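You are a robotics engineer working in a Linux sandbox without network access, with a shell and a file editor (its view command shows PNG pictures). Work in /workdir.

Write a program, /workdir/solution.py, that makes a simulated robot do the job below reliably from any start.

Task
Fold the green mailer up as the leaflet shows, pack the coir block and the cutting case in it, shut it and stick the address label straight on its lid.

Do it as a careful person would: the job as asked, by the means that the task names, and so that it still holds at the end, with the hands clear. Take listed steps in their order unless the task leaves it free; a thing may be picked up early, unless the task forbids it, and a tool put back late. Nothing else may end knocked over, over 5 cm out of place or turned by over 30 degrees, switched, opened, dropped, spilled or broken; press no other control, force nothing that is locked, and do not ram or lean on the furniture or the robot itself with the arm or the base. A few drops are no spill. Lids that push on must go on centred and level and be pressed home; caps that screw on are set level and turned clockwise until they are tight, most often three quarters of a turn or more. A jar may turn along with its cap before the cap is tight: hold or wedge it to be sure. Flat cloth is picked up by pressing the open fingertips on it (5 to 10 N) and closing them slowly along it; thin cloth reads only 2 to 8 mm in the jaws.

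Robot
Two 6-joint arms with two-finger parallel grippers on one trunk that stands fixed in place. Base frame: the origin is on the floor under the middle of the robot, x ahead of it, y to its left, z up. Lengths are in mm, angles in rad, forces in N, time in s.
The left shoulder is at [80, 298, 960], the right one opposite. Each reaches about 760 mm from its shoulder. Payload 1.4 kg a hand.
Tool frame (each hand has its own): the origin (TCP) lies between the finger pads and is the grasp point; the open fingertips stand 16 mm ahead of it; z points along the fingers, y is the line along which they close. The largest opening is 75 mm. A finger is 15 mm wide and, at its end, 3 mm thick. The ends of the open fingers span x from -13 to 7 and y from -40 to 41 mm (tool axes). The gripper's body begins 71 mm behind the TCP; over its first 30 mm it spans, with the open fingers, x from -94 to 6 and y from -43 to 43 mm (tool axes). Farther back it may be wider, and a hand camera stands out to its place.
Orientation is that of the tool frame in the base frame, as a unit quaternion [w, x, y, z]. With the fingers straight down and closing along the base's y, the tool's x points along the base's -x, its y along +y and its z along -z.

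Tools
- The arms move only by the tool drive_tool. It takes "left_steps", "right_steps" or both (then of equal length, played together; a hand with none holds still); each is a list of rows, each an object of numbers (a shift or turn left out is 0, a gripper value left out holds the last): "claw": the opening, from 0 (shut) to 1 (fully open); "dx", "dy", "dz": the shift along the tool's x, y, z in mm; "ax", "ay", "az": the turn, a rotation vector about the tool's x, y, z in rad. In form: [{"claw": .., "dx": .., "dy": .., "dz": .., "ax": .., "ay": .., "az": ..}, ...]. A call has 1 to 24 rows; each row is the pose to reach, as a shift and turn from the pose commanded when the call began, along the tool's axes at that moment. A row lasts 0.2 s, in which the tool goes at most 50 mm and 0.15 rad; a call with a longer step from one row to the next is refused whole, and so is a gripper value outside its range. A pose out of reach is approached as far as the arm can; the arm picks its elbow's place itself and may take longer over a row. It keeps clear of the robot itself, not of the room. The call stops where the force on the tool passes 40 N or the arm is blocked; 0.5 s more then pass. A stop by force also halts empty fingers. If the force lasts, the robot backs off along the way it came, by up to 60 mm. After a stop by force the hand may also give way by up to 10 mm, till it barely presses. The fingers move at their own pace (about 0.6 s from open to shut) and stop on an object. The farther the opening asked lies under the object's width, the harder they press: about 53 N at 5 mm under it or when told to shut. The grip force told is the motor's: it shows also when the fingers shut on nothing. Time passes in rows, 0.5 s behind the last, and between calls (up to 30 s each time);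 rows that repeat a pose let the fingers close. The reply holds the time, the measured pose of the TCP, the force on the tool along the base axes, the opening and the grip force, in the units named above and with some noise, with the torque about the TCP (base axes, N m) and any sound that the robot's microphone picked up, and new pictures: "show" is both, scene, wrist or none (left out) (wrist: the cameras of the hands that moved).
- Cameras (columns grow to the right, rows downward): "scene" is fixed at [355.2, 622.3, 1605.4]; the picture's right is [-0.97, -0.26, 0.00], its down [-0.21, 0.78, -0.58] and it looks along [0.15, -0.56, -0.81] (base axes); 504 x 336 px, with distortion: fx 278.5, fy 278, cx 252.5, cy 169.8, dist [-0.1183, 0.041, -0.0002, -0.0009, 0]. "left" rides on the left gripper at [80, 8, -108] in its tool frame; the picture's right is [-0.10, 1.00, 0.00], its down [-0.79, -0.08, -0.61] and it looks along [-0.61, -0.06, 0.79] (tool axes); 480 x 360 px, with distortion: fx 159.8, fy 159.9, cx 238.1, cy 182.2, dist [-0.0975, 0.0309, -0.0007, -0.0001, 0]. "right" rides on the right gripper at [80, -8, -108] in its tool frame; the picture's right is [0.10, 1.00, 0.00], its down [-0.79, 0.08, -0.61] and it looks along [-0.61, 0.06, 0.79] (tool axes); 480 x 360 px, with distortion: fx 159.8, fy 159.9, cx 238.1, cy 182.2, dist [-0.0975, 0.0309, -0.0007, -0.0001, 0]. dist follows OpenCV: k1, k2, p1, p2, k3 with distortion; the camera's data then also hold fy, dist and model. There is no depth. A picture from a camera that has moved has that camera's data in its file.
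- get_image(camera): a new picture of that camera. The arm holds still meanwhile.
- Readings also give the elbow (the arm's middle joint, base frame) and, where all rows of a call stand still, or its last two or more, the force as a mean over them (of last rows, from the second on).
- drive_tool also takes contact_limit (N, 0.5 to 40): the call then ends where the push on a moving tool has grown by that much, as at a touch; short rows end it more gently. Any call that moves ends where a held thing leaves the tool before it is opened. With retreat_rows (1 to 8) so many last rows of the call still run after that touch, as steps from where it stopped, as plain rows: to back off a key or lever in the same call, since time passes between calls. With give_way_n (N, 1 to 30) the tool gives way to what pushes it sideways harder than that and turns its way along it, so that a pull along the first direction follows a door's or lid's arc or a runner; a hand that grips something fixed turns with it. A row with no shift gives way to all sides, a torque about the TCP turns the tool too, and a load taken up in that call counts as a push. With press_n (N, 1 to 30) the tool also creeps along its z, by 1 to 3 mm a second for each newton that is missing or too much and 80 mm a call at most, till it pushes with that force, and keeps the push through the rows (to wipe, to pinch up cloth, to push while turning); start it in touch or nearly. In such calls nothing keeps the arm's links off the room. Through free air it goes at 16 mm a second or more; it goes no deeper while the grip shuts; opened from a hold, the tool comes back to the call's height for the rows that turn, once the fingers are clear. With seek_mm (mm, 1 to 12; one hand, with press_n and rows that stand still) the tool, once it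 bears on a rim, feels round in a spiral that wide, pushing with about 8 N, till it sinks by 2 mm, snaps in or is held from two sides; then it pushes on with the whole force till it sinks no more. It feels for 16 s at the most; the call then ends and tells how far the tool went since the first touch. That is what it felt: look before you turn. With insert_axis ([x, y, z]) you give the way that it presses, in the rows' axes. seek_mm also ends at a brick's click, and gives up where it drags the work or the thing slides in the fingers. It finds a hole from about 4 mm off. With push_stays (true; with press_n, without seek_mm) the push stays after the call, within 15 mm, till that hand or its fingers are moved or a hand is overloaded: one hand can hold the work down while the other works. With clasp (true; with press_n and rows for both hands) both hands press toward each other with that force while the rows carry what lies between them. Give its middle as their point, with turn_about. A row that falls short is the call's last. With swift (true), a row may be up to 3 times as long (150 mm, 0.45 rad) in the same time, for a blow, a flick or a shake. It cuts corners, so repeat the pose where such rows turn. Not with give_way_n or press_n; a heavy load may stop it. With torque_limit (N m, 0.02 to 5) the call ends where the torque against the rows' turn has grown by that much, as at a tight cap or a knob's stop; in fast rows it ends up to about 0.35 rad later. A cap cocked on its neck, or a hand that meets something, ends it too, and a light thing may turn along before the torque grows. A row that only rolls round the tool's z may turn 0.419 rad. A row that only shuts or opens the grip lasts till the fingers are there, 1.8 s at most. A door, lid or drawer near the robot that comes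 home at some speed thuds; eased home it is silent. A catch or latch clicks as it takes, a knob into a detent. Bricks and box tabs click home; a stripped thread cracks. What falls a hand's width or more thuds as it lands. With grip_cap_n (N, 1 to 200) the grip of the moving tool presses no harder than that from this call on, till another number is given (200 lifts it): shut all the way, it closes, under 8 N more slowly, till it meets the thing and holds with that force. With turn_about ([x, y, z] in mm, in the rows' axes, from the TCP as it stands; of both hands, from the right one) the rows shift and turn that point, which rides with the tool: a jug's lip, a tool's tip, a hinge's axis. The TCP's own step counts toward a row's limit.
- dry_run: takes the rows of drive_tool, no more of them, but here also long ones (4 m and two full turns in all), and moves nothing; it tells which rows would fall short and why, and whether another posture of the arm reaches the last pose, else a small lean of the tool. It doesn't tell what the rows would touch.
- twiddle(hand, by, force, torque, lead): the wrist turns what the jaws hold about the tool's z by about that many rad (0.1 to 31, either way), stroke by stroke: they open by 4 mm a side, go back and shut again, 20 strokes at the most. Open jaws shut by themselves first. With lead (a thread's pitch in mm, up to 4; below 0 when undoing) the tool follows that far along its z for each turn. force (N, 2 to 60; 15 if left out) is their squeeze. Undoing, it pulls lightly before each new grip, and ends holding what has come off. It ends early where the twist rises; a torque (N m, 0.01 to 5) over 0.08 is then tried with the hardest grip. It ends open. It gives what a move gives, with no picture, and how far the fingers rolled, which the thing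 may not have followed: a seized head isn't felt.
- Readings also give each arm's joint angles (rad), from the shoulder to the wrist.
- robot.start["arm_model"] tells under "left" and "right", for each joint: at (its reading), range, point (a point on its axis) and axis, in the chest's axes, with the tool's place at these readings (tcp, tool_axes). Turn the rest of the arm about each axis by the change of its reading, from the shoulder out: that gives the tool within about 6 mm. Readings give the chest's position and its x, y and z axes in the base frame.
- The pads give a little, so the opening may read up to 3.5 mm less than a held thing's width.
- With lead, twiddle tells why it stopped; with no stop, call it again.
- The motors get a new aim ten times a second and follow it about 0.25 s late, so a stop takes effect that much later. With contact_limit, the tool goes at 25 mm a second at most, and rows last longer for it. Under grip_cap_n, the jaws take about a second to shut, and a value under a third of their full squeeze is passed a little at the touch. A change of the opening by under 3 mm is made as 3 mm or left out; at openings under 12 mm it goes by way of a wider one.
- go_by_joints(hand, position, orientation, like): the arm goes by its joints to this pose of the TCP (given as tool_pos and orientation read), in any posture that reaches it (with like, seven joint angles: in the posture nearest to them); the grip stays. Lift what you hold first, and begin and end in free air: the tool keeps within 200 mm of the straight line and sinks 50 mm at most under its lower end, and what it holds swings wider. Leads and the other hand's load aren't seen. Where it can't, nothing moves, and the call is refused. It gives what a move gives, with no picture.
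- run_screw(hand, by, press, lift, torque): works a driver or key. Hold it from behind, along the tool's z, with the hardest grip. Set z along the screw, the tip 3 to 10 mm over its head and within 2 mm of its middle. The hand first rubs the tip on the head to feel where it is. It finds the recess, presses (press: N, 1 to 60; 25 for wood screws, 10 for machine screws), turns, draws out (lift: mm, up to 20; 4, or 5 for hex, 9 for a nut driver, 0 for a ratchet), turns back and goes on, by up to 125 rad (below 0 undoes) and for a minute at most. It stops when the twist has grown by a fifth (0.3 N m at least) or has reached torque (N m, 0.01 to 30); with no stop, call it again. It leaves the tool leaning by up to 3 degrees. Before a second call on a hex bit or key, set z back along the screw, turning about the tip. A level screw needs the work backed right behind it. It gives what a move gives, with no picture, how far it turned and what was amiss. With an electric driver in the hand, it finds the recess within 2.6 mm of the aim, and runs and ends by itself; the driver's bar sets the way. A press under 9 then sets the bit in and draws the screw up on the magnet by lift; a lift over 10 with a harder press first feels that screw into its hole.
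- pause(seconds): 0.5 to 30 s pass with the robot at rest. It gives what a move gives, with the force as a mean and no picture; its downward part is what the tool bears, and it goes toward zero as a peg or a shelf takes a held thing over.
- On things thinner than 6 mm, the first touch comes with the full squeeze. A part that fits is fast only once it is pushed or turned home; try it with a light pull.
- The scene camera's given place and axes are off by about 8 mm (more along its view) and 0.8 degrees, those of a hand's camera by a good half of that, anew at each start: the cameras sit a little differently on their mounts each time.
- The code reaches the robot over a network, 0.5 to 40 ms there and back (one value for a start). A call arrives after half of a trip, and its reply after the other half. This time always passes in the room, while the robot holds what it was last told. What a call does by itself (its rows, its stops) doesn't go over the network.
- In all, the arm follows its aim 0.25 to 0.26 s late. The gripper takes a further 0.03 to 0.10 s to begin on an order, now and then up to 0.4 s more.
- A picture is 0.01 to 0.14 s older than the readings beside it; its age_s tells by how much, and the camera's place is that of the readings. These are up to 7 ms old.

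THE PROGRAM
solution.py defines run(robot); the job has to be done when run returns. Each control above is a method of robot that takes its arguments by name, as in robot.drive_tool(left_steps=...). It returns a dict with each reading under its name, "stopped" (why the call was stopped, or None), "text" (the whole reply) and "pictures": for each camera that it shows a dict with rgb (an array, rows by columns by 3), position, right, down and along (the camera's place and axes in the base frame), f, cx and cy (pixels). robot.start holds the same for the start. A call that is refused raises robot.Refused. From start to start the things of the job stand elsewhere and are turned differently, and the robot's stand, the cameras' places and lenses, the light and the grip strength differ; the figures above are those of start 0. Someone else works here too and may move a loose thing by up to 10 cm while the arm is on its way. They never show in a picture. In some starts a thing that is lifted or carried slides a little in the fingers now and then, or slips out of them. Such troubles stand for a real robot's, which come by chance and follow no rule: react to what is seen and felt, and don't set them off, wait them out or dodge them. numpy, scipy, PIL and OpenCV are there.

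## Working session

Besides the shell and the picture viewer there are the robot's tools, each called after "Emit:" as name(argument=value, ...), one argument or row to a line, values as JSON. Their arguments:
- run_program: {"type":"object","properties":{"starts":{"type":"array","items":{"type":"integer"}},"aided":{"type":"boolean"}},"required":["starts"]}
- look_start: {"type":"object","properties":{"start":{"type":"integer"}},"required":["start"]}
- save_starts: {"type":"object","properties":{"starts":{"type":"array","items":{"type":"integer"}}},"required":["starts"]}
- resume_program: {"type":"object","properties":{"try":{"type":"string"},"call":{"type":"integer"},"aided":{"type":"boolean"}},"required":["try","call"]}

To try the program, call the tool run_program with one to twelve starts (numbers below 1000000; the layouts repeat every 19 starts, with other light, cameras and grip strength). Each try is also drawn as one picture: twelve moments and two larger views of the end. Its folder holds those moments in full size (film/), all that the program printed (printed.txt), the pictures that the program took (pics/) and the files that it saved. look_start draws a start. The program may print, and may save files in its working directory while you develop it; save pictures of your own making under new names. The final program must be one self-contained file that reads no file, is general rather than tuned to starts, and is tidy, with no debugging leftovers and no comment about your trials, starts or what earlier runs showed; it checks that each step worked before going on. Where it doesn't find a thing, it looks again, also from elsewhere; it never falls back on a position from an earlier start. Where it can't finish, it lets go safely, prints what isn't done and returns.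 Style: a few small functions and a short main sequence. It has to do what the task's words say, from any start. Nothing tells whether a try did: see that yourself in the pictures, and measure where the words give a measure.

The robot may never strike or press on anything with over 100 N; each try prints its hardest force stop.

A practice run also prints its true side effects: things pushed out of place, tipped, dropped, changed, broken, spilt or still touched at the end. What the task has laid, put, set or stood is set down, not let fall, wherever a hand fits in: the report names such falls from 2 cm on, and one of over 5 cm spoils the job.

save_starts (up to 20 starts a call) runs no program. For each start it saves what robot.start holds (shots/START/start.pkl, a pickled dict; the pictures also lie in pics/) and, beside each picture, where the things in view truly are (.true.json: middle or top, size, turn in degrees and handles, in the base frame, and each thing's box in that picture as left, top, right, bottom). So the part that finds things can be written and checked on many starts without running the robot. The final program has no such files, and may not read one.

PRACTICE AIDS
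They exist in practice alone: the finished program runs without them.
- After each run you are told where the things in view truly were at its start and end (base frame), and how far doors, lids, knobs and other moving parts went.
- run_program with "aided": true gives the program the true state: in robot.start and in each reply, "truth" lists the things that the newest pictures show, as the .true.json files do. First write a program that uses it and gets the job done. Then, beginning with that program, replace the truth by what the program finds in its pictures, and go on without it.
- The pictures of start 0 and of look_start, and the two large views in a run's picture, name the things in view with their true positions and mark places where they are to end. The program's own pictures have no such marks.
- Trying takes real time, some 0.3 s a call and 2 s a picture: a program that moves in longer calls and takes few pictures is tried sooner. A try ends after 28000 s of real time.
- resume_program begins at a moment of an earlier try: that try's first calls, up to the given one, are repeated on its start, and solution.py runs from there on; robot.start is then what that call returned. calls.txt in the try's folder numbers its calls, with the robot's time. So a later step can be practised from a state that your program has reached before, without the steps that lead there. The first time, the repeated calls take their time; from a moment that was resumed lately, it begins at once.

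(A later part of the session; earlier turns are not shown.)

```bash
cd /workdir; cat src/4_rig.py src/8q_label.py
```

```text
# ---------------------------------------------------------------- moving

class Rig:
    """The robot, and what is known of the things on the table."""

    def __init__(self, robot):
        self.robot = robot
        self.arms = self.left, self.right = Arm('left', robot.start), Arm('right', robot.start)
        self.angles = dict.fromkeys(PANELS, 0)               # of the mailer's hinges
        self.doubts = {**dict.fromkeys(PANELS, 1), 'floor': 0.01}
        self.things = {}                                     # poses of block, case and label
        self.feeder = np.mgrid[200:700:25, -600:-90:25, TABLE + 80:TABLE + 81].reshape(3, -1).T
        self.edge = self.end = None                          # x of the table's front edge, y of its left end
        self.heard, self.tries, self.label_hold = '', 0, None
        self.random = np.random.default_rng(0)

    def other(self, arm):
        return self.right if arm is self.left else self.left

    def call(self, control, **arguments):
        try:
            reply = getattr(self.robot, control)(**arguments)
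        except self.robot.Refused as refusal:
            raise Trouble(str(refusal))
        if 'left_tool_pos' in reply:
            for arm in self.arms:
                arm.read(reply)
        self.heard += reply['text']
        return reply

    def pause(self, seconds):
        self.call('pause', seconds=seconds)

    def play(self, plans, **options):
        """Run rows of (joint angles, push, twist, gap) for one arm or both."""
        rows, balks = {arm: [arm.command(*row) for row in plan] for arm, plan in plans.items()}, 0
        while all(rows.values()):
            rows, held = subdivided(rows), {arm: (arm.sent, arm.gap) for arm in self.arms}
            steps = {arm.name + '_steps': arm.steps(plan[:24]) for arm, plan in rows.items()}
            reply, done = self.call('drive_tool', **steps, **options), 24
            if reply['stopped'] or 'out of reach' in reply['text']:
                for arm in self.arms:                        # the robot now aims at where the hands are
                    arm.sent, arm.adrift = arm.q, True
                reason = reply['stopped'] or 'a pose was out of reach'
                lost = any(arm.holds and arm.width < 0.9 < arm.grasped and arm.name in reason for arm in self.arms)
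                balks += 'blocked' in reason
                harmless = 'held thing left' in reason or 'blocked' in reason and balks < 2
                if lost or not harmless or self.left.holds in CONTENTS:
                    for arm in self.arms:
                        arm.wanted, arm.push, arm.twist = arm.q, NIL, NIL
                    raise Trouble(reason)
                count = len(next(iter(rows.values())))
                rows = {arm: rows.get(arm, [held[arm]] * count) for arm in self.arms}
                done = min(int(reason.split()[3]), count - 1)
            rows = {arm: plan[done:] for arm, plan in rows.items()}

    def move(self, paths, frame=None, step=25, **options):
        """Lead the fingertips straight from waypoint to waypoint, given in the mailer's frame or another."""
        plans = {arm: [] for arm in paths}
        now = {arm: replace(arm.here(ROOM), gap=arm.gap, push=arm.push, twist=arm.twist) for arm in paths}
        for i in range(max(map(len, paths.values()))):
            then = {arm: in_room(path[min(i, len(path) - 1)], frame or arm.frame, now[arm]) for arm, path in paths.items()}
            count = max(rows_between(now[arm], then[arm], step) for arm in paths)
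            for arm in paths:
                for t in np.arange(1, count + 1) / count:
                    way = blend(now[arm], then[arm], t)
                    plans[arm].append((arm.solve(ROOM(way.p), way.R), way.push, way.twist, way.gap))
            now = then
        self.play(plans, **options)

    def go(self, arm, *ways, **options):
        self.move({arm: ways}, **options)

    def travel(self, arm, way, frame=None):
        """Go through free air to a waypoint, round whatever is in the way."""
        way = in_room(way, frame or arm.frame, replace(arm.here(ROOM), gap=arm.gap))
        self.travel_to_joints(arm, arm.solve(ROOM(way.p), way.R), way.gap)

    def travel_to_joints(self, arm, goal, gap):
        if arm.adrift:
            tcp = arm.tcp(arm.sent)
            quaternion = np.roll(Rotation.from_matrix(tcp.R).as_quat(), 1)
            self.call('go_by_joints', hand=arm.name, position=tcp.p.tolist(), orientation=quaternion.tolist())
        arm.adrift, arm.trim = False, np.zeros(6)
        corners, plan = find_route(arm, goal, max(gap, arm.gap), self.obstacles(arm), self.random), []
        for a, b in zip(corners, corners[1:]):
            plan += [(q, NIL, NIL, gap) for q in np.linspace(a, b, 2 + int(sweep(b - a) / 36))[1:]]
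        self.play({arm: plan})
        if norm(arm.lag) > 30:
            raise Trouble(f'the {arm.name} hand is caught on something')

    def settle(self, arm):
        """Take up what friction and sag have left of the last move."""
        arm.trim = arm.trim + (arm.wanted - arm.at).clip(-0.03, 0.03)
        self.play({arm: [(arm.wanted, arm.push, arm.twist, arm.gap)]})

    def fixtures(self):
        return np.vstack([self.feeder] + [top_points(name, self.things[name]) for name in CONTENTS if name in self.things])

    def obstacles(self, arm):
        other = self.other(arm)
        shell = unit(np.mgrid[-1:2:.9, -1:2:.9, -1:2:.9].reshape(3, -1).T)
        hand = other.spheres(other.q)[:, None] + RADII[:, None, None] * shell
        return np.vstack([hand.reshape(-1, 3), self.fixtures(), card_points(arm.frame, self.angles)])

    def view(self, arm):
        picture = self.call('get_image', camera=arm.name)['pictures'][arm.name]
        return View(picture, arm.pose(arm.at) @ arm.mount)

    def put_mailer(self, pose):
        for arm in self.arms:
            arm.frame = pose

    def bend(self, angles, doubt=6):
        """Note how some hinges are expected to stand."""
        self.angles = {**self.angles, **angles}
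        self.doubts = {**self.doubts, **dict.fromkeys(angles, doubt)}

    def look(self, arm, *options):
        """See through a hand's camera where the mailer is and how its hinges stand; options are other likely angles."""
        view, guess, doubts = self.view(arm), levelled(arm.frame), self.doubts
        options = [{**self.angles, **option} for option in ({}, *options)]
        seen = max((fit_mailer(view, guess, angles, doubts) for angles in options), key=Sighting.worth)
        for enough, span, yaw_span in ((0.7, 112, 35), (0.5, 200, 180)):
            if seen.match < enough:
                found = levelled(search_mailer(view, guess, seen.angles, doubts, span, yaw_span).pose)
                seen = max(seen, *(fit_mailer(view, found, angles, doubts) for angles in options), key=Sighting.worth)
        if seen.match < 0.5 or seen.count < 30:
            raise Trouble('the mailer was not seen')
        self.angles = {**self.angles, **{name: angle for name, angle in seen.angles.items() if doubts[name] > 2}}
        arm.frame = seen.pose
        if not self.other(arm).holds:
            self.other(arm).frame = levelled(seen.pose)
        return view

    def carry(self, arm, goal, lift=0):
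        """Slide or lift the mailer to a pose with the hand that holds it."""
        start, grip = levelled(arm.frame), arm.here(levelled(arm.frame))
        shares = np.linspace(0, 1, 2 + int(abs(wrap(goal.yaw - start.yaw)) / 8))
        frames = [levelled(part_way(start, goal, share), lift) for share in shares] + [goal]
        try:
            self.go(arm, *[in_room(grip, frame, Way()) for frame in frames], frame=ROOM, step=12)
        finally:
            end = levelled(arm.pose(arm.wanted) @ Pose(grip.p, grip.R).inverse)
            self.other(arm).frame, arm.frame = end, end @ start.inverse @ arm.frame


def in_room(way, frame, before):
    """The waypoint in the room's frame, with what it leaves out taken from the one before."""
    frame = ROOM.inverse @ frame
    return Way(before.p if way.p is None else frame(way.p), before.R if way.R is None else frame.R @ way.R,
               before.gap if way.gap is None else way.gap, frame.R @ (way.push + NIL), frame.R @ (way.twist + NIL))


def rows_between(a, b, step):
    needs = (norm(b.p - a.p) / step, norm(turn_of(a.R.T @ b.R)) / 5, norm(b.push - a.push) / 3, abs(b.gap - a.gap) / 20)
    return max(1, int(np.ceil(max(needs) - 0.02)))


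def blend(a, b, t):
    p, gap, push, twist = (x + (y - x) * t for x, y in ((a.p, b.p), (a.gap, b.gap), (a.push, b.push), (a.twist, b.twist)))
    return Way(p, a.R @ turn(turn_of(a.R.T @ b.R), t), gap, push, twist)


def sweep(change):
    """About how far the hand goes for a change of the joint angles."""
    return norm(change * vec(520, 560, 450, 300, 300, 300), axis=-1)


def clearance(spheres, tree, floor=TABLE, radii=RADII):
    x, y, z = np.moveaxis(spheres, -1, 0)
    beyond = 700 + 0.3 * (z - TABLE) - x                     # the leaflet stands behind the work
    return np.minimum.reduce([tree.query(spheres, distance_upper_bound=100)[0], z - floor, beyond, 660 - y]) - radii


def find_route(arm, goal, gap, obstacles, random):
    """Corners, in joint space, of a short way that keeps clear of everything."""
    tree, start = cKDTree(obstacles), arm.wanted
    ends = arm.spheres(np.array([start, goal]), gap)[:, None]
    tight, trunk = clearance(ends, tree), trunk_room(arm.side, np.array([start, goal])).min()

    def free(a, b):
        q = np.linspace(a, b, 2 + int(sweep(b - a) / 15))
        spheres = arm.spheres(q, gap)
        need = np.minimum(margin, (tight - 3 + margin / 200 * norm(spheres - ends, axis=-1)).min(0))
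        return (clearance(spheres, tree) > need).all() and trunk_room(arm.side, q).min() > min(20, trunk - 2)

    def near(q, other):
        pose, ways = arm.pose(q), [q]
        for size in np.linspace(0.15, 1, 40):
            p = pose.p + size * (random.normal(0, 60, 3) + random.uniform(0, 160) * Z - random.uniform(0, 120) * pose.R[:, 2])
            ways.append(arm.joints(p, pose.R) + (other - q) * random.uniform(0, 0.5) * size)
        return [way for way in ways if way is q or slack(way) > 2 and free(q, way)]

    for margin in (30, 20, 10, 4):
        if free(start, goal):
            return [start, goal]
        lasts = near(goal, start)
        routes = [[start, a, b, goal] for a in near(start, goal) for b in lasts]
        for route in sorted(routes, key=lambda route: sweep(np.diff(route, axis=0)).sum())[:400]:
            if free(*route[1:3]):
                return route
    raise Trouble(f'no free way for the {arm.name} arm')


def comfort(rig, arm, way, places, turns, card=None):
    """For the mailer at each of some poses, how well the arm can take a waypoint: about the degrees it has to spare."""
    q = arm.joints(places + turns @ np.asarray(way.p, float), turns @ way.R)
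    spheres = arm.spheres(q, 40)
    room = clearance(spheres, cKDTree(rig.fixtures()), -np.inf)[:, RADII > 25].min(1)
    if card:
        wrist = (spheres[:, len(HAND):] - places[:, None]) @ turns
        room = np.minimum(room, (card.query(wrist)[0] - RADII[len(HAND):]).min(1))
    return np.minimum.reduce([slack(q), trunk_room(arm.side, q) / 3 - 2, room / 2 + 4])


def best_spot(rig, near, work, spread=(60, 90, 20)):
    """The pose near a given one at which the mailer is on the table and the arms best reach their waypoints."""
    dx, dy, dyaw = spread
    grid = np.mgrid[-dx:dx + 1:12, -dy:dy + 1:15, -dyaw:dyaw + 1:4].reshape(3, -1).T
    places, turns = near.p + grid * vec(1, 1, 0), spin(2, np.radians(near.yaw + grid[:, 2]))
    card = card_points(Pose(NIL, np.eye(3)), rig.angles)[::2]
    scores = [comfort(rig, arm, way, places, turns, cKDTree(card)) for arm, ways in work.items() for way in ways]
    card = places[:, None] + card @ turns.transpose(0, 2, 1)
    scores.append(clearance(card, cKDTree(rig.fixtures()), -np.inf, 0).min(1) / 2)
    scores.append(places[:, 0] - rig.edge - 60)
    best = (np.minimum(np.min(scores, 0), 12) - norm(grid * vec(1, 1, 4), axis=1) / 50).argmax()
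    return Pose(places[best], turns[best])


def ease(rig, arm, way, *frames):
    return comfort(rig, arm, way, np.array([frame.p for frame in frames]), np.array([frame.R for frame in frames])).min()


# ---------------------------------------------------------------- the label

LID_TOP = 61


@dataclass
class LabelHold:
    """How the right hand takes the label: at its left (1) or right (-1) free corner, and how it is turned."""
    corner: int
    heading: float
    roll: float
    pitch: float
    flip: float                                              # the label's turn on the lid

    @property
    def place(self):
        return Pose(LID_TOP * Z, turn(Z, self.flip))

    def way(self, pitch, z=0, **more):
        return Way(vec(-25, (42 - 3 * sin(self.heading) ** 2) * self.corner, z), turn(Z, self.heading) @ aim(pitch - 90, 0, self.roll), **more)

    def laying(self, z=5, **more):
        return self.way(13 + abs(self.heading) / 8, z, **more)

    def hanging(self, z):
        """The label's pose while it hangs from the fingers, which are at a height."""
        way = self.laying(0)
        R = turn(unit(np.cross(way.p, Z)), 10) @ turn(np.cross(Z, way.R[:, 2]) / norm(way.R[:2, 2]), 13 + abs(self.heading) / 8)
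        return Pose(way.p + z * Z - R @ way.p, R)

    def peeling(self, outer=0, deeper=0):
        """The grip, and waypoints that lift the label off from there, its short edge first."""
        grip = self.way(self.pitch, gap=30 + self.pitch / 6)
        grip.p += outer * vec(-0.4, self.corner, 0) + deeper * (grip.R[:, 2] - Z)
        lifts = ((1, 0, 5, 8), (2, 1, 10, 18), (4, 2, 16, 28), (6, 4, 24, 26), (10, 6, 36, 15), (12, 12, 52, 0), (8, 16, 70, 0))
        return grip, [Way(grip.p + vec(u, -self.corner * v, z + self.pitch / 6),
                          grip.R @ turn(Z, roll * self.corner * cos(self.heading))) for u, v, z, roll in lifts]


def plan_label(rig, label):
    """The hold with which the right arm best reaches both the feeder and the lid."""
    right, box = rig.right, cKDTree(card_points(rig.right.frame, rig.angles))

    def merit(hold):
        grip, lifts = hold.peeling()
        spare = [ease(rig, right, way, label) for way in (grip, behind(grip, 35), lifts[2], lifts[-1])]
        lids = [right.frame @ hold.place @ Pose(NIL, turn(Z, skew)) for skew in (-8, 8)]
        spare += [ease(rig, right, way, *lids) for way in (hold.laying(), behind(hold.laying(), 20))]
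        spare += [clearance(right.spheres(right.joints(label(way.p), label.R @ way.R), 20), box).min() / 2 + 4
                  for way in (grip, lifts[2])]
        return 2 * min(*spare, 6) - abs(hold.heading + 5 * hold.corner) / 30 - hold.pitch / 6 - hold.flip / 180

    options = product((-1, 1), range(-15, 91, 15), (-90, 90), (15, 22, 30, 38, 45), (0, 180))
    return max((LabelHold(corner, -corner * skew, *rest) for corner, skew, *rest in options), key=merit)


def peel(rig, label, grip, lifts):
    """Pinch the label and lift it; if it clings to the feeder, let it go again."""
    right = rig.right
    rig.go(right, behind(grip, 30), grip, frame=label, step=10)
    rig.go(right, Way(gap=0), Way(), grip_cap_n=200)
    rig.go(right, *lifts[:5], Way(), Way(), frame=label, step=4)
    if right.lag[2] < -15:
        rig.go(right, lifts[1], replace(grip, gap=0), grip, Way(), behind(grip, 35), frame=label, step=6)
        return False
    rig.go(right, *lifts[5:], frame=label, step=6)
    return True


def label_on_feeder(rig, height):
    """The label's pose as the right hand sees it from a height above its last place, or None."""
    right, label = rig.right, rig.things['label']
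    over = ROOM.inverse(label.p) + 30 * unit((label.p - shoulder(right.side)) * vec(1, 1, 0)) + height * Z
    rig.travel(right, Way(over, outstretched(right, label.p)), ROOM)
    label, score = search_thing(rig.view(right), 'label', label, 40, 30)
    return label if score > 0.45 else None


def take_label(rig):
    """Peel the label off its feeder by a corner."""
    right = rig.right
    right.holds = None
    find_thing(rig, 'label')
    label = label_on_feeder(rig, 90)
    if label is None:
        raise Trouble('the label could not be made out')
    rig.feeder = feeder_points(label)
    rig.label_hold = plan_label(rig, label)
    tries = [rig.label_hold.peeling(outer, 2 * (rig.tries % 3)) for outer in (0, 4, 7)]
    rig.travel(right, behind(tries[0][0], 35), label)
    rig.settle(right)
    for grip, lifts in tries:
        if peel(rig, label, grip, lifts):
            right.holds, right.grasped = 'label', 0
            return
    raise Trouble('the label did not come off the feeder')


def label_offset(view, expected):
    """How the label lies in its own plane, relative to where it is expected."""
    view.pose = ROOM @ expected.inverse @ view.pose
    pose, score = search_thing(view, 'label on green', ROOM, 24, 35)
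    if score < 0.45:
        raise Trouble('the label was not seen over the lid')
    return ROOM.inverse @ pose


OVER_LID = Way(vec(75, -8, 140), aim(-25, 25, 60), gap=0)


def lay_label(rig, hold):
    """Set the label straight over the lid and lower it; return the frame in which the hand then is."""
    left, right = rig.arms
    frame = levelled(right.frame) @ hold.place
    rig.travel(right, hold.laying(80), frame)
    rig.travel(left, OVER_LID)
    for _ in range(2):
        rig.go(right, hold.laying(72), hold.laying(64), frame=frame, step=6)
        offset = label_offset(rig.look(left), frame @ hold.hanging(64))
        frame = levelled(left.frame) @ hold.place @ offset.inverse
    with suppress(Trouble):                                  # from here on the label sticks
        rig.go(right, hold.laying(64), hold.laying(8), frame=frame, step=6)
        offset = label_offset(rig.look(left), frame @ Pose(2 * Z, np.eye(3)))
        better = levelled(left.frame) @ hold.place @ offset.inverse
        if norm((better.p - frame.p)[:2]) > 8 or abs(wrap(better.yaw - frame.yaw)) > 2.5:
            frame = better
            rig.go(right, hold.laying(8), frame=frame, step=6)
            rig.look(left)
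    return frame


def dab(point, force=6):
    return [Way(vec(*point, 20)), *touch_down(vec(*point, 1))[1:], Way(push=-force * Z), Way(push=-force * Z)]


def leave_label(rig, hold, frame):
    """Open the right fingers and draw them out from under the label's corner, backwards if the arm can."""
    right, way = rig.right, hold.laying(7, gap=8)
    right.holds = None
    with suppress(Trouble):
        rig.go(right, way, Way(), frame=frame)
    exits = [unit(share * hold.corner * Y - way.R[:, 2]) for share in (0, 1, 4)]
    out = max(exits, key=lambda out: min(ease(rig, right, Way(way.p + 30 * out, way.R), frame), 2))
    for shift in (15 * out, 28 * out, 45 * out + 20 * Z):
        with suppress(Trouble):
            rig.go(right, Way(way.p + shift), frame=frame, step=5)


def stick_label(rig):
    """Lay the label on the lid, pin it with the left fingertips and let go."""
    left = rig.left
    if rig.right.holds != 'label' or label_on_feeder(rig, 170):
        take_label(rig)
    hold = rig.label_hold
    frame = lay_label(rig, hold)
    pin = (22, -10 * hold.corner)
    with suppress(Trouble):
        rig.go(rig.right, hold.laying(), frame=frame, step=4)
        rig.go(left, Way(hold.place((*pin, 45)), aim(-2, 26, 60)))
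        rig.go(left, *dab(pin), Way(push=-3 * Z), frame=levelled(left.frame) @ hold.place)
    leave_label(rig, hold, frame)


def smooth_label(rig):
    """Dab the label down all over, and see that it lies straight."""
    left, place = rig.left, rig.label_hold.place
    lift_off(rig, left, 30)
    rig.travel(left, Way((40, 110, 150), aim(-2, 26, 60), gap=0))
    rest(rig, rig.right)
    for point in ((0, 0), (25, -38), (25, 38), (0, 38), (0, -38), (-25, 0), (-25, -38), (-25, 38)):
        with suppress(Trouble):
            rig.go(left, *dab(point), Way(), Way(vec(*point, 20)), frame=levelled(left.frame) @ place)
    rig.travel(left, OVER_LID)
    offset = label_offset(rig.look(left), levelled(left.frame) @ place)
    rest(rig, left)
    if abs(offset.yaw) > 5:
        print('Not done: the label is not straight')
```

```bash
cd /workdir; cat src/3_vision.py
```

```text
# ---------------------------------------------------------------- the mailer's shape

def mirrored(half):
    return half + [(u, -v) for u, v in half[::-1]]


def blank_panels():
    """name: (parent, a point on the hinge, the hinge's axis, outline), all as the blank lies flat."""
    panels = {
        'floor': (None, (51.5, 0), (0, 1), mirrored([(-51.5, 95.7), (51.5, 95.7)])),
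        'front': ('floor', (-51.5, 0), (0, 1),
                  mirrored([(-98.6, .1), (-103.4, 8.5), (-110, 10.5), (-110, 92.4), (-51.5, 92.4)])),
        'back': ('floor', (51.5, 0), (0, -1), mirrored([(51.5, 92.4), (110.8, 92.4)])),
        'lid': ('back', (110.8, 0), (0, -1), mirrored([(110.8, 85), (210.2, 85)])),
        'flap': ('lid', (210.2, 0), (0, -1), mirrored([(210.2, 80), (241.7, 80), (250.7, 77.6), (258.6, 71), (262.8, 60)]))}
    ear = [(54.5, 92.4), (108, 92.4), (106.3, 116), (92.3, 140), (58, 140), (55, 136)]
    for name, s in (('left ', 1), ('right ', -1)):
        for part, parent, outline in (
                ('front ear', 'front', [(-u, v) for u, v in ear]),
                ('back ear', 'back', ear),
                ('outer', 'floor', [(53, 95.7), (53, 154.8), (-53, 154.8), (-53, 95.7)]),
                ('top', name + 'outer', [(49.5, 154.8), (49.2, 161.7), (-49.2, 161.7), (-49.5, 154.8)]),
                ('inner', name + 'top', [(49.2, 161.7), (46, 219), (9, 219), (9, 222), (-9, 222), (-9, 219),
                                         (-46, 219), (-49.2, 161.7)]),
                ('wing', 'lid', [(112, 85), (118.6, 103.4), (131.7, 118.3), (154.3, 134.3), (186, 134.3), (203, 85)])):
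            panels[name + part] = (parent, (0, s * outline[0][1]), (s, 0), [(u, s * v) for u, v in outline])
    return panels


def panel_map():
    """The number of the panel (from 1) at each millimetre of the flat blank."""
    grid = np.zeros((600, 600), np.uint8)
    for k, panel in enumerate(PANELS.values()):
        cv2.fillPoly(grid, [np.int32((np.array(panel[3])[:, ::-1] + 300) * 16)], k + 1, shift=4)
    return grid


def panel_at(points):
    cells = np.clip(np.rint(points[..., :2]) + 300, 0, 599).astype(int)
    return PANEL_MAP[cells[..., 0], cells[..., 1]].astype(int) - 1


def panel_rims():
    """Points round each panel, their outward normals and their panel's number."""
    rims = []
    for k, panel in enumerate(PANELS.values()):
        corners = np.array(panel[3], np.float32)
        hand = np.sign(cv2.contourArea(corners, True))
        for a, b in zip(corners, np.roll(corners, -1, 0)):
            count = int(norm(b - a) / 5)
            rims += [(*(a + (b - a) * (i + .5) / count), 0, *np.cross(unit(vec(*(b - a), 0)), Z * hand), k)
                     for i in range(count)]
    rims = np.array(rims)
    return rims[:, :3], rims[:, 3:6], rims[:, 6].astype(int)


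def lineage(name):
    return [name] + lineage(PANELS[name][0]) if name else []


PANELS = blank_panels()
PANEL_MAP = panel_map()
RIM, RIM_OUT, RIM_PANEL = panel_rims()
HINGES = np.array([[(*panel[1], 1.5), (*panel[2], 0)] for panel in PANELS.values()])
CARRIES = np.array([[hinge in lineage(name) for hinge in PANELS] for name in PANELS])
FACES = np.mgrid[-108:263:12, -216:217:12, 1.5:2].reshape(3, -1).T
FACES = FACES[panel_at(FACES) >= 0]


def folded(pose, angles):
    """Shift and turn that take each panel from the flat blank to where it is.

    The floor's angle is that by which it stands off the table, about the back wall's hinge."""
    poses = {None: pose}
    for (name, panel), (point, axis) in zip(PANELS.items(), HINGES):
        R = turn(axis, angles.get(name, 0))
        poses[name] = poses[panel[0]] @ Pose(point - R @ point, R)
    return np.array([poses[name].p for name in PANELS]), np.array([poses[name].R for name in PANELS])


def each(matrices, vectors):
    return np.einsum('...ij,...j->...i', matrices, vectors)


def card_points(pose, angles, points=FACES):
    shifts, turns = folded(pose, angles)
    panels = panel_at(points)
    return shifts[panels] + each(turns[panels], points)


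# ---------------------------------------------------------------- seeing

def camera_pose(picture):
    axes = np.array([picture['right'], picture['down'], picture['along']]).T
    return Pose(np.array(picture['position']), Rotation.from_matrix(axes).as_matrix())


class View:
    """A picture together with the pose of its camera."""

    def __init__(self, picture, pose):
        self.rgb = cv2.GaussianBlur(picture['rgb'].astype(np.float32), (0, 0), 0.7)
        self.pose, self.dist = pose, picture['dist']
        self.focal, self.centre = vec(picture['f'], picture['fy']), vec(picture['cx'], picture['cy'])

    def project(self, points):
        local = self.pose.inverse(points)
        xy = (local[..., :2] / np.maximum(local[..., 2:], 1)).clip(-3, 3)
        k1, k2, p1, p2, _ = self.dist
        r2 = (xy ** 2).sum(-1, keepdims=True)
        xy = xy * (1 + k1 * r2 + k2 * r2 ** 2 + 2 * (xy @ vec(p2, p1))[..., None]) + r2 * vec(p2, p1)
        return xy * self.focal + self.centre

    def shows(self, pixels):
        return ((pixels > 4) & (pixels < vec(*self.rgb.shape[1::-1]) - 5)).all(-1)


def sample(image, pixels):
    return cv2.remap(image, pixels.astype(np.float32), None, cv2.INTER_LINEAR)


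def greenness(rgb):
    return (rgb[..., 1] - np.maximum(rgb[..., 0], rgb[..., 2])) / (rgb[..., 1] + 10)


def first_panel(eye, points, shifts, turns):
    """The panel that the sight line through each point meets first, or -1."""
    origins = np.einsum('kij,ki->kj', turns, eye - shifts)[:, None]
    rays = (points - eye) @ turns
    depth = (1.5 - origins[..., 2]) / (rays[..., 2] + 1e-9)
    hit = (depth > 0) & (panel_at(origins + depth[..., None] * rays) == np.arange(len(turns))[:, None])
    return np.where(hit.any(0), np.where(hit, depth, np.inf).argmin(0), -1)


def silhouette(view, shifts, turns):
    """Points on the mailer's outline as the camera sees it, their panels, pixels and outward directions."""
    eye, turned = view.pose.p, turns[RIM_PANEL]
    middle = shifts[RIM_PANEL] + each(turned, RIM + 1.5 * Z)
    sight, face, out = middle - eye, turned[..., 2], each(turned, RIM_OUT)
    points = middle - 1.5 * face * np.sign((face * sight).sum(1))[:, None]
    across = unit(np.cross(np.cross(face, out), sight))
    across *= np.sign((across * out).sum(1))[:, None]
    pixels, tangent = view.project(points), view.project(points + np.cross(face, out))
    normal = unit((tangent - pixels)[:, ::-1] * vec(1, -1) + 1e-9)
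    normal *= np.sign(((view.project(points + across) - pixels) * normal).sum(1))[:, None]
    keep = view.shows(pixels) & (first_panel(eye, middle - 3 * across, shifts, turns) == RIM_PANEL)
    keep &= first_panel(eye, middle + 4 * across, shifts, turns) < 0
    return points[keep], RIM_PANEL[keep], pixels[keep], normal[keep]


def edge_offsets(view, pixels, normal, reach):
    """Pixels along each normal to the nearest step from green to something paler (nan if there is none)."""
    along = np.arange(-reach - 3, reach + 3.1, 0.5)
    profile = sample(view.rgb, pixels[:, None] + normal[:, None] * along[:, None])
    green, red = greenness(profile), profile[..., 0]
    step = (green[:, :-12] > 0.12) & (green[:, 12:] < 0.08) & (red[:, 12:] > 1.3 * red[:, :-12])
    rise = np.gradient(red, axis=1)
    score = np.where(step, rise[:, 6:-6] / (red[:, 12:] + 1), 0) * np.exp(-(along[6:-6] / (reach + 1)) ** 2)
    best = score.argmax(1) + 6
    before, peak, after = (rise[np.arange(len(best)), best + k] for k in (-1, 0, 1))
    fine = np.clip(0.5 * (before - after) / np.minimum(before - 2 * peak + after, -1e-3), -1, 1)
    return np.where(score.max(1) > 0.02, along[best] + fine / 2, np.nan)


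@dataclass
class Sighting:
    pose: Pose
    angles: dict
    match: float                                             # share of the outline that was seen where expected
    count: int

    def worth(self):
        return self.match ** 2 * self.count


def fit_mailer(view, pose, angles, loose, spread=(12, 12, 4, 1, 1, 4), reach=20):
    """Fit the mailer's pose and its hinges' angles to a picture; loose holds the doubt of each hinge."""
    doubt = np.r_[spread, [loose.get(name, 0.01) for name in PANELS]]
    change, now, bent = np.zeros(len(doubt)), pose, angles
    for reach in np.geomspace(reach, 2, 12):
        shifts, turns = folded(now, bent)
        points, panels, pixels, normal = silhouette(view, shifts, turns)
        if len(points) < 20:
            return Sighting(pose, angles, 0, 0)
        offsets = edge_offsets(view, pixels, normal, round(reach))
        pull = np.stack([((view.project(points + d) - pixels) * normal).sum(1) for d in np.eye(3)], 1)
        swings = np.cross(each(turns, HINGES[:, 1]), points[:, None] - shifts - each(turns, HINGES[:, 0]))
        slopes = np.c_[pull, np.radians(np.cross(points - now.p, pull)),
                       np.radians(each(swings, pull)) * CARRIES[panels]]
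        seen = np.isfinite(offsets)
        slopes, offsets, move = slopes[seen], offsets[seen], np.zeros(len(doubt))
        for _ in range(4):
            weight = 0.3 / ((reach / 3) ** 2 + (offsets - slopes @ move) ** 2)
            move = np.linalg.solve(slopes.T * weight @ slopes + np.diag(doubt ** -2.0),
                                   slopes.T * weight @ offsets - change / doubt ** 2)
        change += move
        now = Pose(pose.p + change[:3], turn(change[3:6]) @ pose.R)
        bent = {name: angles.get(name, 0) + extra for name, extra in zip(PANELS, change[6:])}
    count = int((abs(offsets - slopes @ move) < 1.3).sum())
    hidden = sample(view.rgb, (pixels + 3 * normal)[None])[0].max(1) < 70
    return Sighting(now, bent, count / max((seen | ~hidden).sum(), 1), count)


def best_places(maps, points, guess, span, yaw_span, step, count=1):
    """Level poses about a guess at which the points best cover their score maps: (view, image, weights)."""
    grid = np.mgrid[-span:span + .1:step, -span:span + .1:step, 0:1].reshape(3, -1).T + guess.p
    pitch = np.degrees(step / norm(points[:, :2], axis=1).max()) * 1.5
    yaws = guess.yaw + np.linspace(-yaw_span, yaw_span, 2 * int(np.ceil(yaw_span / pitch)) + 1)
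    scores = np.zeros((len(yaws), len(grid)))
    for row, yaw in zip(scores, yaws):
        placed = grid[:, None] + points @ turn(Z, yaw).T
        for view, image, weights in maps:
            row += (sample(image, view.project(placed)).reshape(len(grid), len(points), -1) * weights).sum((1, 2))
    places = []
    for _ in range(count):
        i, j = np.unravel_index(scores.argmax(), scores.shape)
        places.append((Pose(grid[j], turn(Z, yaws[i])), scores[i, j] / len(points) / len(maps)))
        scores[abs(wrap(yaws - yaws[i])) < 2.5 * pitch] -= 1e6 * (norm(grid - grid[j], axis=1) < 2.5 * step)
    return places


def search_mailer(view, guess, angles, loose, span, yaw_span):
    """Look for the mailer far and wide, then fit it."""
    green = greenness(view.rgb) > 0.12
    image = np.float32(np.where(green, 1, np.where(view.rgb.max(2) < 70, 0, -1)))
    points = card_points(Pose(NIL, np.eye(3)), angles, FACES[::4])
    places = best_places([(view, image, 1)], points, levelled(guess), span, yaw_span, 16, 5)
    fits = [fit_mailer(view, place, angles, loose, (25, 25, 12, 4, 4, 8)) for place, _ in places]
    return max(fits, key=Sighting.worth)


# ---------------------------------------------------------------- the loose things

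def pattern(half_size, height, patches):
    """Points over and round a thing, with weights for green, brown and dark; patches say where each colour is."""
    u, v = half_size
    points = np.mgrid[-u - 10:u + 11:4, -v - 10:v + 11:4, height:height + 1].reshape(3, -1).T.astype(float)
    points[:, :2] -= points[:, :2].mean(0)
    weights = np.zeros_like(points)
    for colour, where in patches.items():
        inside = where(*points[:, :2].T)
        weights[:, colour] = np.where(inside, 1 / inside.mean(), -2 / (1 - inside.mean())) / len(patches)
    return points, weights


GREEN, BROWN, DARK = range(3)
CONTENTS = ('coir block', 'cutting case')
SIZES = {'coir block': (45, 25), 'cutting case': (60, 24), 'label': (35, 50)}
PATTERNS = {
    'coir block': pattern(SIZES['coir block'], 13, {BROWN: lambda u, v: (abs(abs(u) - 35) < 10) & (abs(v) < 25)}),
    'cutting case': pattern(SIZES['cutting case'], 13, {
        GREEN: lambda u, v: (abs(u + 23) < 13) & (abs(v) < 25) | (abs(u - 22) < 28) & (abs(v) < 9)}),
    'packed cutting case': pattern(SIZES['cutting case'], 13, {
        GREEN: lambda u, v: (abs(u + 23) < 13) | (abs(u - 22) < 28) & (abs(v) < 9) | (abs(u) > 60) | (abs(v) > 25)}),
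    'label': pattern(SIZES['label'], 0, {
        GREEN: lambda u, v: (abs(u - 24) < 11) & (abs(v) < 50),
        DARK: lambda u, v: (u > 35) | (u > 0) & (abs(v) > 50)}),
    'label on green': pattern(SIZES['label'], 0, {GREEN: lambda u, v: (abs(u + 11) > 24) | (abs(v) > 50)})}
PATTERNS['packed coir block'] = PATTERNS['coir block']


def colours(view):
    """How green, how brown and how dark each pixel is, from 0 to 1."""
    red, green, _ = np.moveaxis(view.rgb, -1, 0)
    bright = view.rgb.max(2)
    return np.stack([(greenness(view.rgb) - 0.02) / 0.14, ((red - green) / (red + 10) - 0.1) / 0.16,
                     (0.85 - bright / np.percentile(bright, 85)) / 0.3], -1).clip(0, 1).astype(np.float32)


def search_thing(view, name, guess, span, yaw_span=180):
    """The pose of a thing near a guess, and how well it matches its pattern (up to 1)."""
    points, weights = PATTERNS[name]
    image = colours(view)
    rough = [(view, cv2.GaussianBlur(image, (0, 0), 1.5), weights[::5])]
    fits = []
    for pose, _ in best_places(rough, points[::5], guess, span, yaw_span, 8, 3):
        for step in (3, 1, 0.4):
            (pose, score), = best_places([(view, image, weights)], points, pose, 3 * step, 4 * step, step)
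        fits.append((pose, score))
    return max(fits, key=lambda fit: fit[1])


def top_points(name, pose):
    u, v = SIZES[name]
    return pose(np.mgrid[-u:u:9j, -v:v:5j, 17:18].reshape(3, -1).T)


def feeder_points(label):
    points = np.mgrid[-35:107:10j, -60:60:9j, -72:0:5j].reshape(3, -1).T
    return label(points[(points[:, 0] > -12) | (points[:, 2] == 0)])


def table_edge(views, frame, length, width):
    """The point along a frame's x at which the brown floor gives way to the pale table, or None."""
    points = frame(np.mgrid[0:length:1.0, -width:width + 1:10, 0:1].transpose(1, 2, 3, 0)[:, :, 0])
    votes = np.zeros(length)
    for view in views:
        pixels = view.project(points)
        green, brown, dark = np.moveaxis(sample(colours(view), pixels), -1, 0)
        pale = 1 - np.maximum.reduce([green, brown, dark])
        usable = view.shows(pixels) & (np.arange(length) < frame.inverse(view.pose.p)[0] + 30)[:, None]
        votes[3:-3] += ((brown * usable)[:-6] * (pale * usable)[6:]).sum(1)
    if votes.max() > 10:
        return frame(X * np.average(np.arange(length), weights=votes * (abs(np.arange(length) - votes.argmax()) < 7)))
```

```bash
cd /workdir; ./lg 104_start40 '===== shut_lid' zzz 200 | cut -c1-220
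```

```text
===== shut_lid call 320 1040s
321 tuck_flap l [ 50  54 108] d [-4 -4 -2] w 5.8 
   spot tuck_flap<shut_lid [509. -25.] 2 edge 235
322 carry l [113  32 108] d [-5 -1 -3] w 5.8 
323 tuck_flap l [17 54 93] d [-4 -1 -1] w 5.8 
   options 0.81/78 0.85/78 0.75/73 0.72/68
325 LOOK tuck_flap r 0.85/78 [508 -26  -5] 4.2 tilt [ 0.2 -0.5] err [3.2 6.1] 0.1 lid:44/43 Lwing:172/172 Rwing:93/91
326 tuck_flap r [-46   0 166] d [1 2 2] 
327 press_flap l [17 54 93] d [-2  1 -3] w 5.9 
327 press_flap r [-60   0 146] d [1 2 1] |  coir[-2 -8 11] cutt[-1 -7 28] Lwing:172 flap:23 lid:47 Rwing:91 @[505 -32] 3.4
328 press_flap l [17 54 93] d [-6 -3 -3] w 5.9 
328 press_flap r [-62   0 128] d [0 1 0] |  coir[-2 -8 11] cutt[-1 -7 28] Lwing:172 flap:51 lid:47 Rwing:91 @[505 -32] 3.4
329 press_flap l [18 54 95] d [-6 -3 -2] w 5.9 
329 press_flap r [-53   0 116] d [ 5 -1 -1] |  coir[-1 -8 11] cutt[-1 -7 28] Lwing:172 flap:88 lid:43 Rwing:91 @[505 -32] 3.4
330 press_flap l [20 54 96] d [-9 -4 -1] w 5.9 
330 press_flap r [-29   0 100] d [10 -2  6] |  coir[-1 -7 11] cutt[-1 -6 28] Lwing:172 flap:139 lid:39 Rwing:91 @[504 -33] 4.0
331 press_flap l [11 54 85] d [-11  -5   0] w 5.8 
331 press_flap r [-37   0  78] d [ 8 -2 10] |  coir[-1 -7 12] cutt[-1 -6 29] Lwing:172 flap:145 lid:56 Rwing:91 @[501 -33] 4.0
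332 press_flap l [11 54 85] d [-12  -5   0] w 5.8 
332 press_flap r [-37   0  78] d [ 8 -2 10] |  coir[-1 -7 12] cutt[-1 -6 29] Lwing:172 flap:145 lid:56 Rwing:91 @[501 -33] 4.0
333 press_flap l [11 54 85] d [-14  -5  -1] w 5.8 
333 press_flap r [-37   0  78] d [ 9 -3 10] |  coir[-1 -7 12] cutt[-1 -6 29] Lwing:172 flap:145 lid:56 Rwing:91 @[501 -33] 4.0
334 !! stopped in row 1 (left hand): the arm was blocked
335 !! stopped in row 4 (left hand): the arm was blocked
TROUBLE stopped in row 4 (left hand): the arm was blocked
336 release r [-41  -6  74] d [2 2 2] 
337 withdraw r [-85 -27 125] d [10  3  7] 
338 withdraw r [-85 -27 175] d [6 0 8] 
   options 0.81/114 0.58/79 0.81/114 0.83/103 0.67/81
342 LOOK review r 0.81/114 [504 -32   2] 5.7 tilt [-0.1 -0.4] err [-1.5  2.3] 1.1 lid:49/53 flap:0/83 Lwing:172/172 Rwing:93/91
   options 0.81/113 0.81/114 0.83/109 0.91/109 0.92/110
343 LOOK review r 0.92/110 [503 -33   3] 5.6 tilt [ 0.1 -0.5] err [-2.4  1.1] 1.0 lid:49/53 flap:84/83 Lwing:172/172 Rwing:93/91
345 tuck_flap l [ 49  54 108] d [-9 -9  3] w 5.8 
   spot tuck_flap<shut_lid [509. -25.] 2 edge 235
346 carry l [ 49  54 108] d [-9 -9  3] w 5.8 
347 tuck_flap l [17 54 93] d [-14  -6  -2] w 5.8 
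   options 0.85/76 0.67/57 0.67/56 0.89/80
349 LOOK tuck_flap r 0.89/80 [495 -35  -2] 2.0 tilt [0. 0.] err [0.6 1.2] 0.2 lid:43/44 flap:82/83 Lwing:172/172 Rwing:93/91
350 tuck_flap r [-46   0 166] d [-2  0 -2] 
351 press_flap l [17 54 93] d [-11  -5  -2] w 5.8 
351 press_flap r [-60   0 146] d [-31 -14 -27] |  coir[-8 -7 11] cutt[-13  -6  28] Lwing:172 flap:83 lid:44 Rwing:91 @[496 -36] 2.9
352 press_flap l [17 54 93] d [-14  -6  -2] w 5.8 
352 press_flap r [-62   0 128] d [-14 -13 -22] |  coir[-9 -8 11] cutt[-12  -7  28] Lwing:172 flap:83 lid:44 Rwing:91 @[496 -36] 2.3
353 press_flap l [18 54 95] d [-24 -10  -1] w 5.8 
353 press_flap r [-53   0 116] d [ -7 -14 -20] |  coir[-9 -8 11] cutt[-13  -6  28] Lwing:172 flap:103 lid:40 Rwing:91 @[483 -39] -0.6
354 press_flap l [20 54 96] d [-30 -12   0] w 5.8 
354 press_flap r [-29   0 100] d [  5 -14  -5] |  coir[-9 -6 11] cutt[-13  -5  28] Lwing:172 flap:152 lid:37 Rwing:91 @[477 -41] -1.1
355 press_flap l [11 54 85] d [-33 -11   0] w 5.8 
355 press_flap r [-37   0  78] d [  0 -12  -2] |  coir[-10  -7  12] cutt[-14  -4  29] Lwing:172 flap:143 lid:54 Rwing:91 @[477 -40] 0.6 tilt 1
356 press_flap l [ 7 54 77] d [-33 -10   2] w 5.8 
356 press_flap r [-42   0  70] d [ -1 -12  -8] |  coir[-11  -6  14] cutt[-14  -5  31] Lwing:172 flap:132 lid:64 Rwing:91 @[479 -41] 1.7 tilt 1
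357 tuck_flap l [ 7 54 77] d [-28 -10   0] w 5.8 
357 tuck_flap r [-59   0  78] d [-5 -2 -5] 
358 tuck_flap r [ -3   0 107] d [-1  0  0] 
   options 0.81/73 0.52/52
359 LOOK tuck_flap r 0.81/73 [477 -39   3] 2.0 tilt [-0.1 -0.5] err [-2.3  2.5] 0.2 lid:65/66 flap:103/105 Lwing:172/172 Rwing:93/91
360 hand_over_lid r [-9  0 95] d [-3 -2 -5] 
361 hand_over_lid l [ 7 54 78] d [-26  -8   2] w 5.8 
362 hand_over_lid l [-10 151  94] d [-15  -3 -12] w 22.3 
363 shut_lid r [-18   0  65] d [ -7  -2 -10] 
365 lift_off r [-18   0 145] d [-1  0 -1] 
   options 0.77/110 0.82/95 0.71/80
369 LOOK shut_lid r 0.77/110 [472 -37   2] 2.1 tilt [-0.2 -0.5] err [-1.2  3.2] 0.4 lid:85/91 flap:90/88 Lwing:100/103 Rwing:93/91
===== stick_label call 369 1205s
371 THING label [ 281. -284.] -10 0.82 err [-2.4 -3.4] -0.4
373 THING label [ 282. -279.] -9 0.75 err [-1.  2.] 0.6
   LabelHold(corner=-1, heading=90, roll=-90, pitch=45, flip=0)
376 peel r [-230 -269   74] d [ 0  1 -1] |  coir[-9 -7 11] cutt[-13  -6  28] Rwing:91 flap:88 lid:91 @[473 -40] 1.7
377 peel r [-230 -269   74] d [-3 -2 -3] |  coir[-9 -7 11] cutt[-13  -6  28] Rwing:91 flap:88 lid:91 @[473 -40] 1.7
378 peel r [-219 -265  117] d [ 1 -2  1] |  coir[-9 -7 11] cutt[-13  -6  28] Rwing:91 flap:88 lid:91 @[473 -40] 1.7
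379 peel r [-219 -255  151] d [ 0 -1  1] |  coir[-9 -7 11] cutt[-13  -6  28] Rwing:91 flap:88 lid:91 @[473 -40] 1.7
383 lay_label r [-24 -40 123] d [-1  1 -1] 
384 LOOK lay_label l 0.83/108 [477 -38   6] 2.0 tilt [-0.5 -0.1] err [3.4 1.4] 0.2 lid:91/91 flap:88/88 Lwing:100/? Rwing:93/91
384 THING label on green [-34. -36.] 35 0.19
TROUBLE the label was not seen over the lid stick_label:1957 lay_label:1921 label_offset:2166 label_offset:1906
385 release l [ 71  -7 134] d [-3 -1 -1] 
386 withdraw l [ 42  21 191] d [ 0  2 -3] 
387 withdraw l [ 42  21 241] d [ 1  2 -1] 
388 withdraw r [ -24 -103  151] d [ 1  0 -1] 
389 withdraw r [ -24 -103  201] d [0 0 0] 
394 THING label [ 281. -277.] -12 0.77 err [-1.8 -0.4] -0.4
396 THING label [ 432. -119.] 1 0.52 err [148.6 157.6] 13.0
398 THING label [393. -91.] 3 0.44 err [109.6 186.2] 15.4
TROUBLE the label could not be made out stick_label:1955 take_label:1888
399 release l [-131  441  228] d [-2  1  1] 
400 release r [-15 -70 163] d [-1  2 -1] 
401 withdraw l [-143  441  297] d [-1  2 -1] 
402 withdraw l [-143  441  347] d [-1  0  2] 
403 withdraw r [-30 -77 231] d [-1  2  0] 
404 withdraw r [-30 -77 281] d [-1  2 -2] 
408 THING label [ 279. -280.] -12 0.7 err [-4. -3.] 0.0
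410 THING label [ 283. -276.] -12 0.74 err [0.  0.6] 0.4
   LabelHold(corner=-1, heading=90, roll=-90, pitch=45, flip=0)
413 peel r [-230 -262   67] d [ 0 -1  0] |  coir[-9 -7 11] cutt[-13  -6  28] Rwing:91 flap:88 lid:91 @[473 -40] 1.7
414 peel r [-230 -262   67] d [-6 -6 -3] |  coir[-9 -7 11] cutt[-13  -6  28] Rwing:91 flap:88 lid:91 @[473 -40] 1.7
415 peel r [-219 -259  110] d [ 2 -3  1] |  coir[-9 -7 11] cutt[-13  -6  28] Rwing:91 flap:88 lid:91 @[473 -40] 1.7
416 peel r [-218 -249  144] d [ 2 -3  1] |  coir[-9 -7 11] cutt[-13  -6  28] Rwing:91 flap:88 lid:91 @[473 -40] 1.7
420 lay_label r [-24 -40 123] d [-1  1  0] 
   searched 0.66 85 -> 0.65 85
421 LOOK lay_label l 0.66/85 [476 -38   6] 1.9 tilt [-0.4 -0. ] err [2.4 2.1] 0.1 lid:91/91 flap:88/88 Lwing:100/? Rwing:93/91
421 THING label on green [-36. -36.] 38 0.27
TROUBLE the label was not seen over the lid stick_label:1957 lay_label:1921 label_offset:2166 label_offset:1906
422 release l [ 76  -9 140] d [0 0 1] 
423 withdraw l [ 47  20 197] d [ 1  0 -2] 
424 withdraw l [ 47  20 247] d [ 0  1 -5] 
425 withdraw r [ -24 -103  151] d [ 0 -1 -1] 
426 withdraw r [ -24 -103  201] d [ 1 -1 -1] 
431 THING label [ 281. -277.] -13 0.77 err [-1.6 -0.6] -1.4
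433 THING label [533. -73.] -178 0.49 err [250.4 203.2] 14.0
435 THING label [533. -21.] -178 0.5 err [250. 255.] 14.4
   LabelHold(corner=1, heading=-90, roll=-90, pitch=15, flip=180)
439 peel r [ 87 -26  72] d [ -7   0 -16] |  coir[-9 -7 11] cutt[-13  -6  28] lid:91 Rwing:91 flap:88 Lwing:103 @[473 -40] 1.7
440 peel r [ 87 -26  72] d [ -6   1 -13] |  coir[-9 -7 11] cutt[-13  -6  28] lid:91 Rwing:91 flap:88 Lwing:103 @[473 -40] 1.7
441 peel r [ 78 -20 111] d [ -4   1 -11] |  coir[-9 -7 11] cutt[-13  -6  28] lid:91 Rwing:91 flap:88 Lwing:103 @[473 -40] 1.7
442 peel r [ 80 -10 145] d [-2  0 -7] |  coir[-9 -7 11] cutt[-13  -6  28] lid:91 Rwing:91 Lwing:103 flap:88 @[473 -40] 1.7
446 lay_label r [ 26 -40 123] d [ 0 -2 -1] 
   searched 0.57 62 -> 0.59 64
447 LOOK lay_label l 0.83/90 [477 -37   3] 1.9 tilt [-0.2  0. ] err [3.5 2.4] 0.1 lid:91/91 flap:88/88 Lwing:100/? Rwing:93/91
447 THING label on green [-37.  37.] -23 0.33
TROUBLE the label was not seen over the lid stick_label:1957 lay_label:1921 label_offset:2166 label_offset:1906
448 release l [ 74  -8 143] d [-2 -1  0] 
449 withdraw l [ 45  21 200] d [ 1  1 -2] 
450 withdraw l [ 45  21 250] d [ 1  1 -4] 
451 withdraw r [  26 -103  151] d [ 0 -1  0] 
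452 withdraw r [  26 -103  201] d [ 1 -1 -5] 
457 THING label [536. -20.] -178 0.47 err [253.4 256.4] 14.1
459 THING label [ 281. -280.] -12 0.82 err [-2.  -4.4] -0.4
461 THING label [ 283. -275.] -12 0.75 err [0.  1.2] 0.4
   LabelHold(corner=-1, heading=90, roll=-90, pitch=45, flip=0)
464 peel r [-230 -262   70] d [0 1 0] |  coir[-9 -7 11] cutt[-13  -6  28] Rwing:91 flap:88 lid:91 @[473 -40] 1.7
465 peel r [-230 -262   70] d [-4 -5 -4] |  coir[-9 -7 11] cutt[-13  -6  28] Rwing:91 flap:88 lid:91 @[473 -40] 1.7
466 peel r [-219 -259  114] d [ 3 -1  1] |  coir[-9 -7 11] cutt[-13  -6  28] Rwing:91 flap:88 lid:91 @[473 -40] 1.7
467 peel r [-218 -249  148] d [3 0 2] |  coir[-9 -7 11] cutt[-13  -6  28] Rwing:91 flap:88 lid:91 @[473 -40] 1.7
471 lay_label r [-24 -40 123] d [-4  2 -1] 
   searched 0.65 84 -> 0.65 84
472 LOOK lay_label l 0.65/84 [476 -38   5] 2.0 tilt [-0.4 -0.1] err [2.5 1.7] 0.3 lid:91/91 flap:88/88 Lwing:100/? Rwing:93/91
472 THING label on green [-36. -36.] 26 0.28
TROUBLE the label was not seen over the lid stick_label:1957 lay_label:1921 label_offset:2166 label_offset:1906
473 release l [ 76  -8 137] d [-2  0  1] 
474 withdraw l [ 48  20 195] d [ 1  1 -2] 
475 withdraw l [ 48  20 245] d [ 2  0 -1] 
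476 withdraw r [ -24 -103  151] d [ 1  0 -1] 
477 withdraw r [ -24 -103  201] d [ 0 -1 -1] 
GAVE UP
end 480 1374s
```

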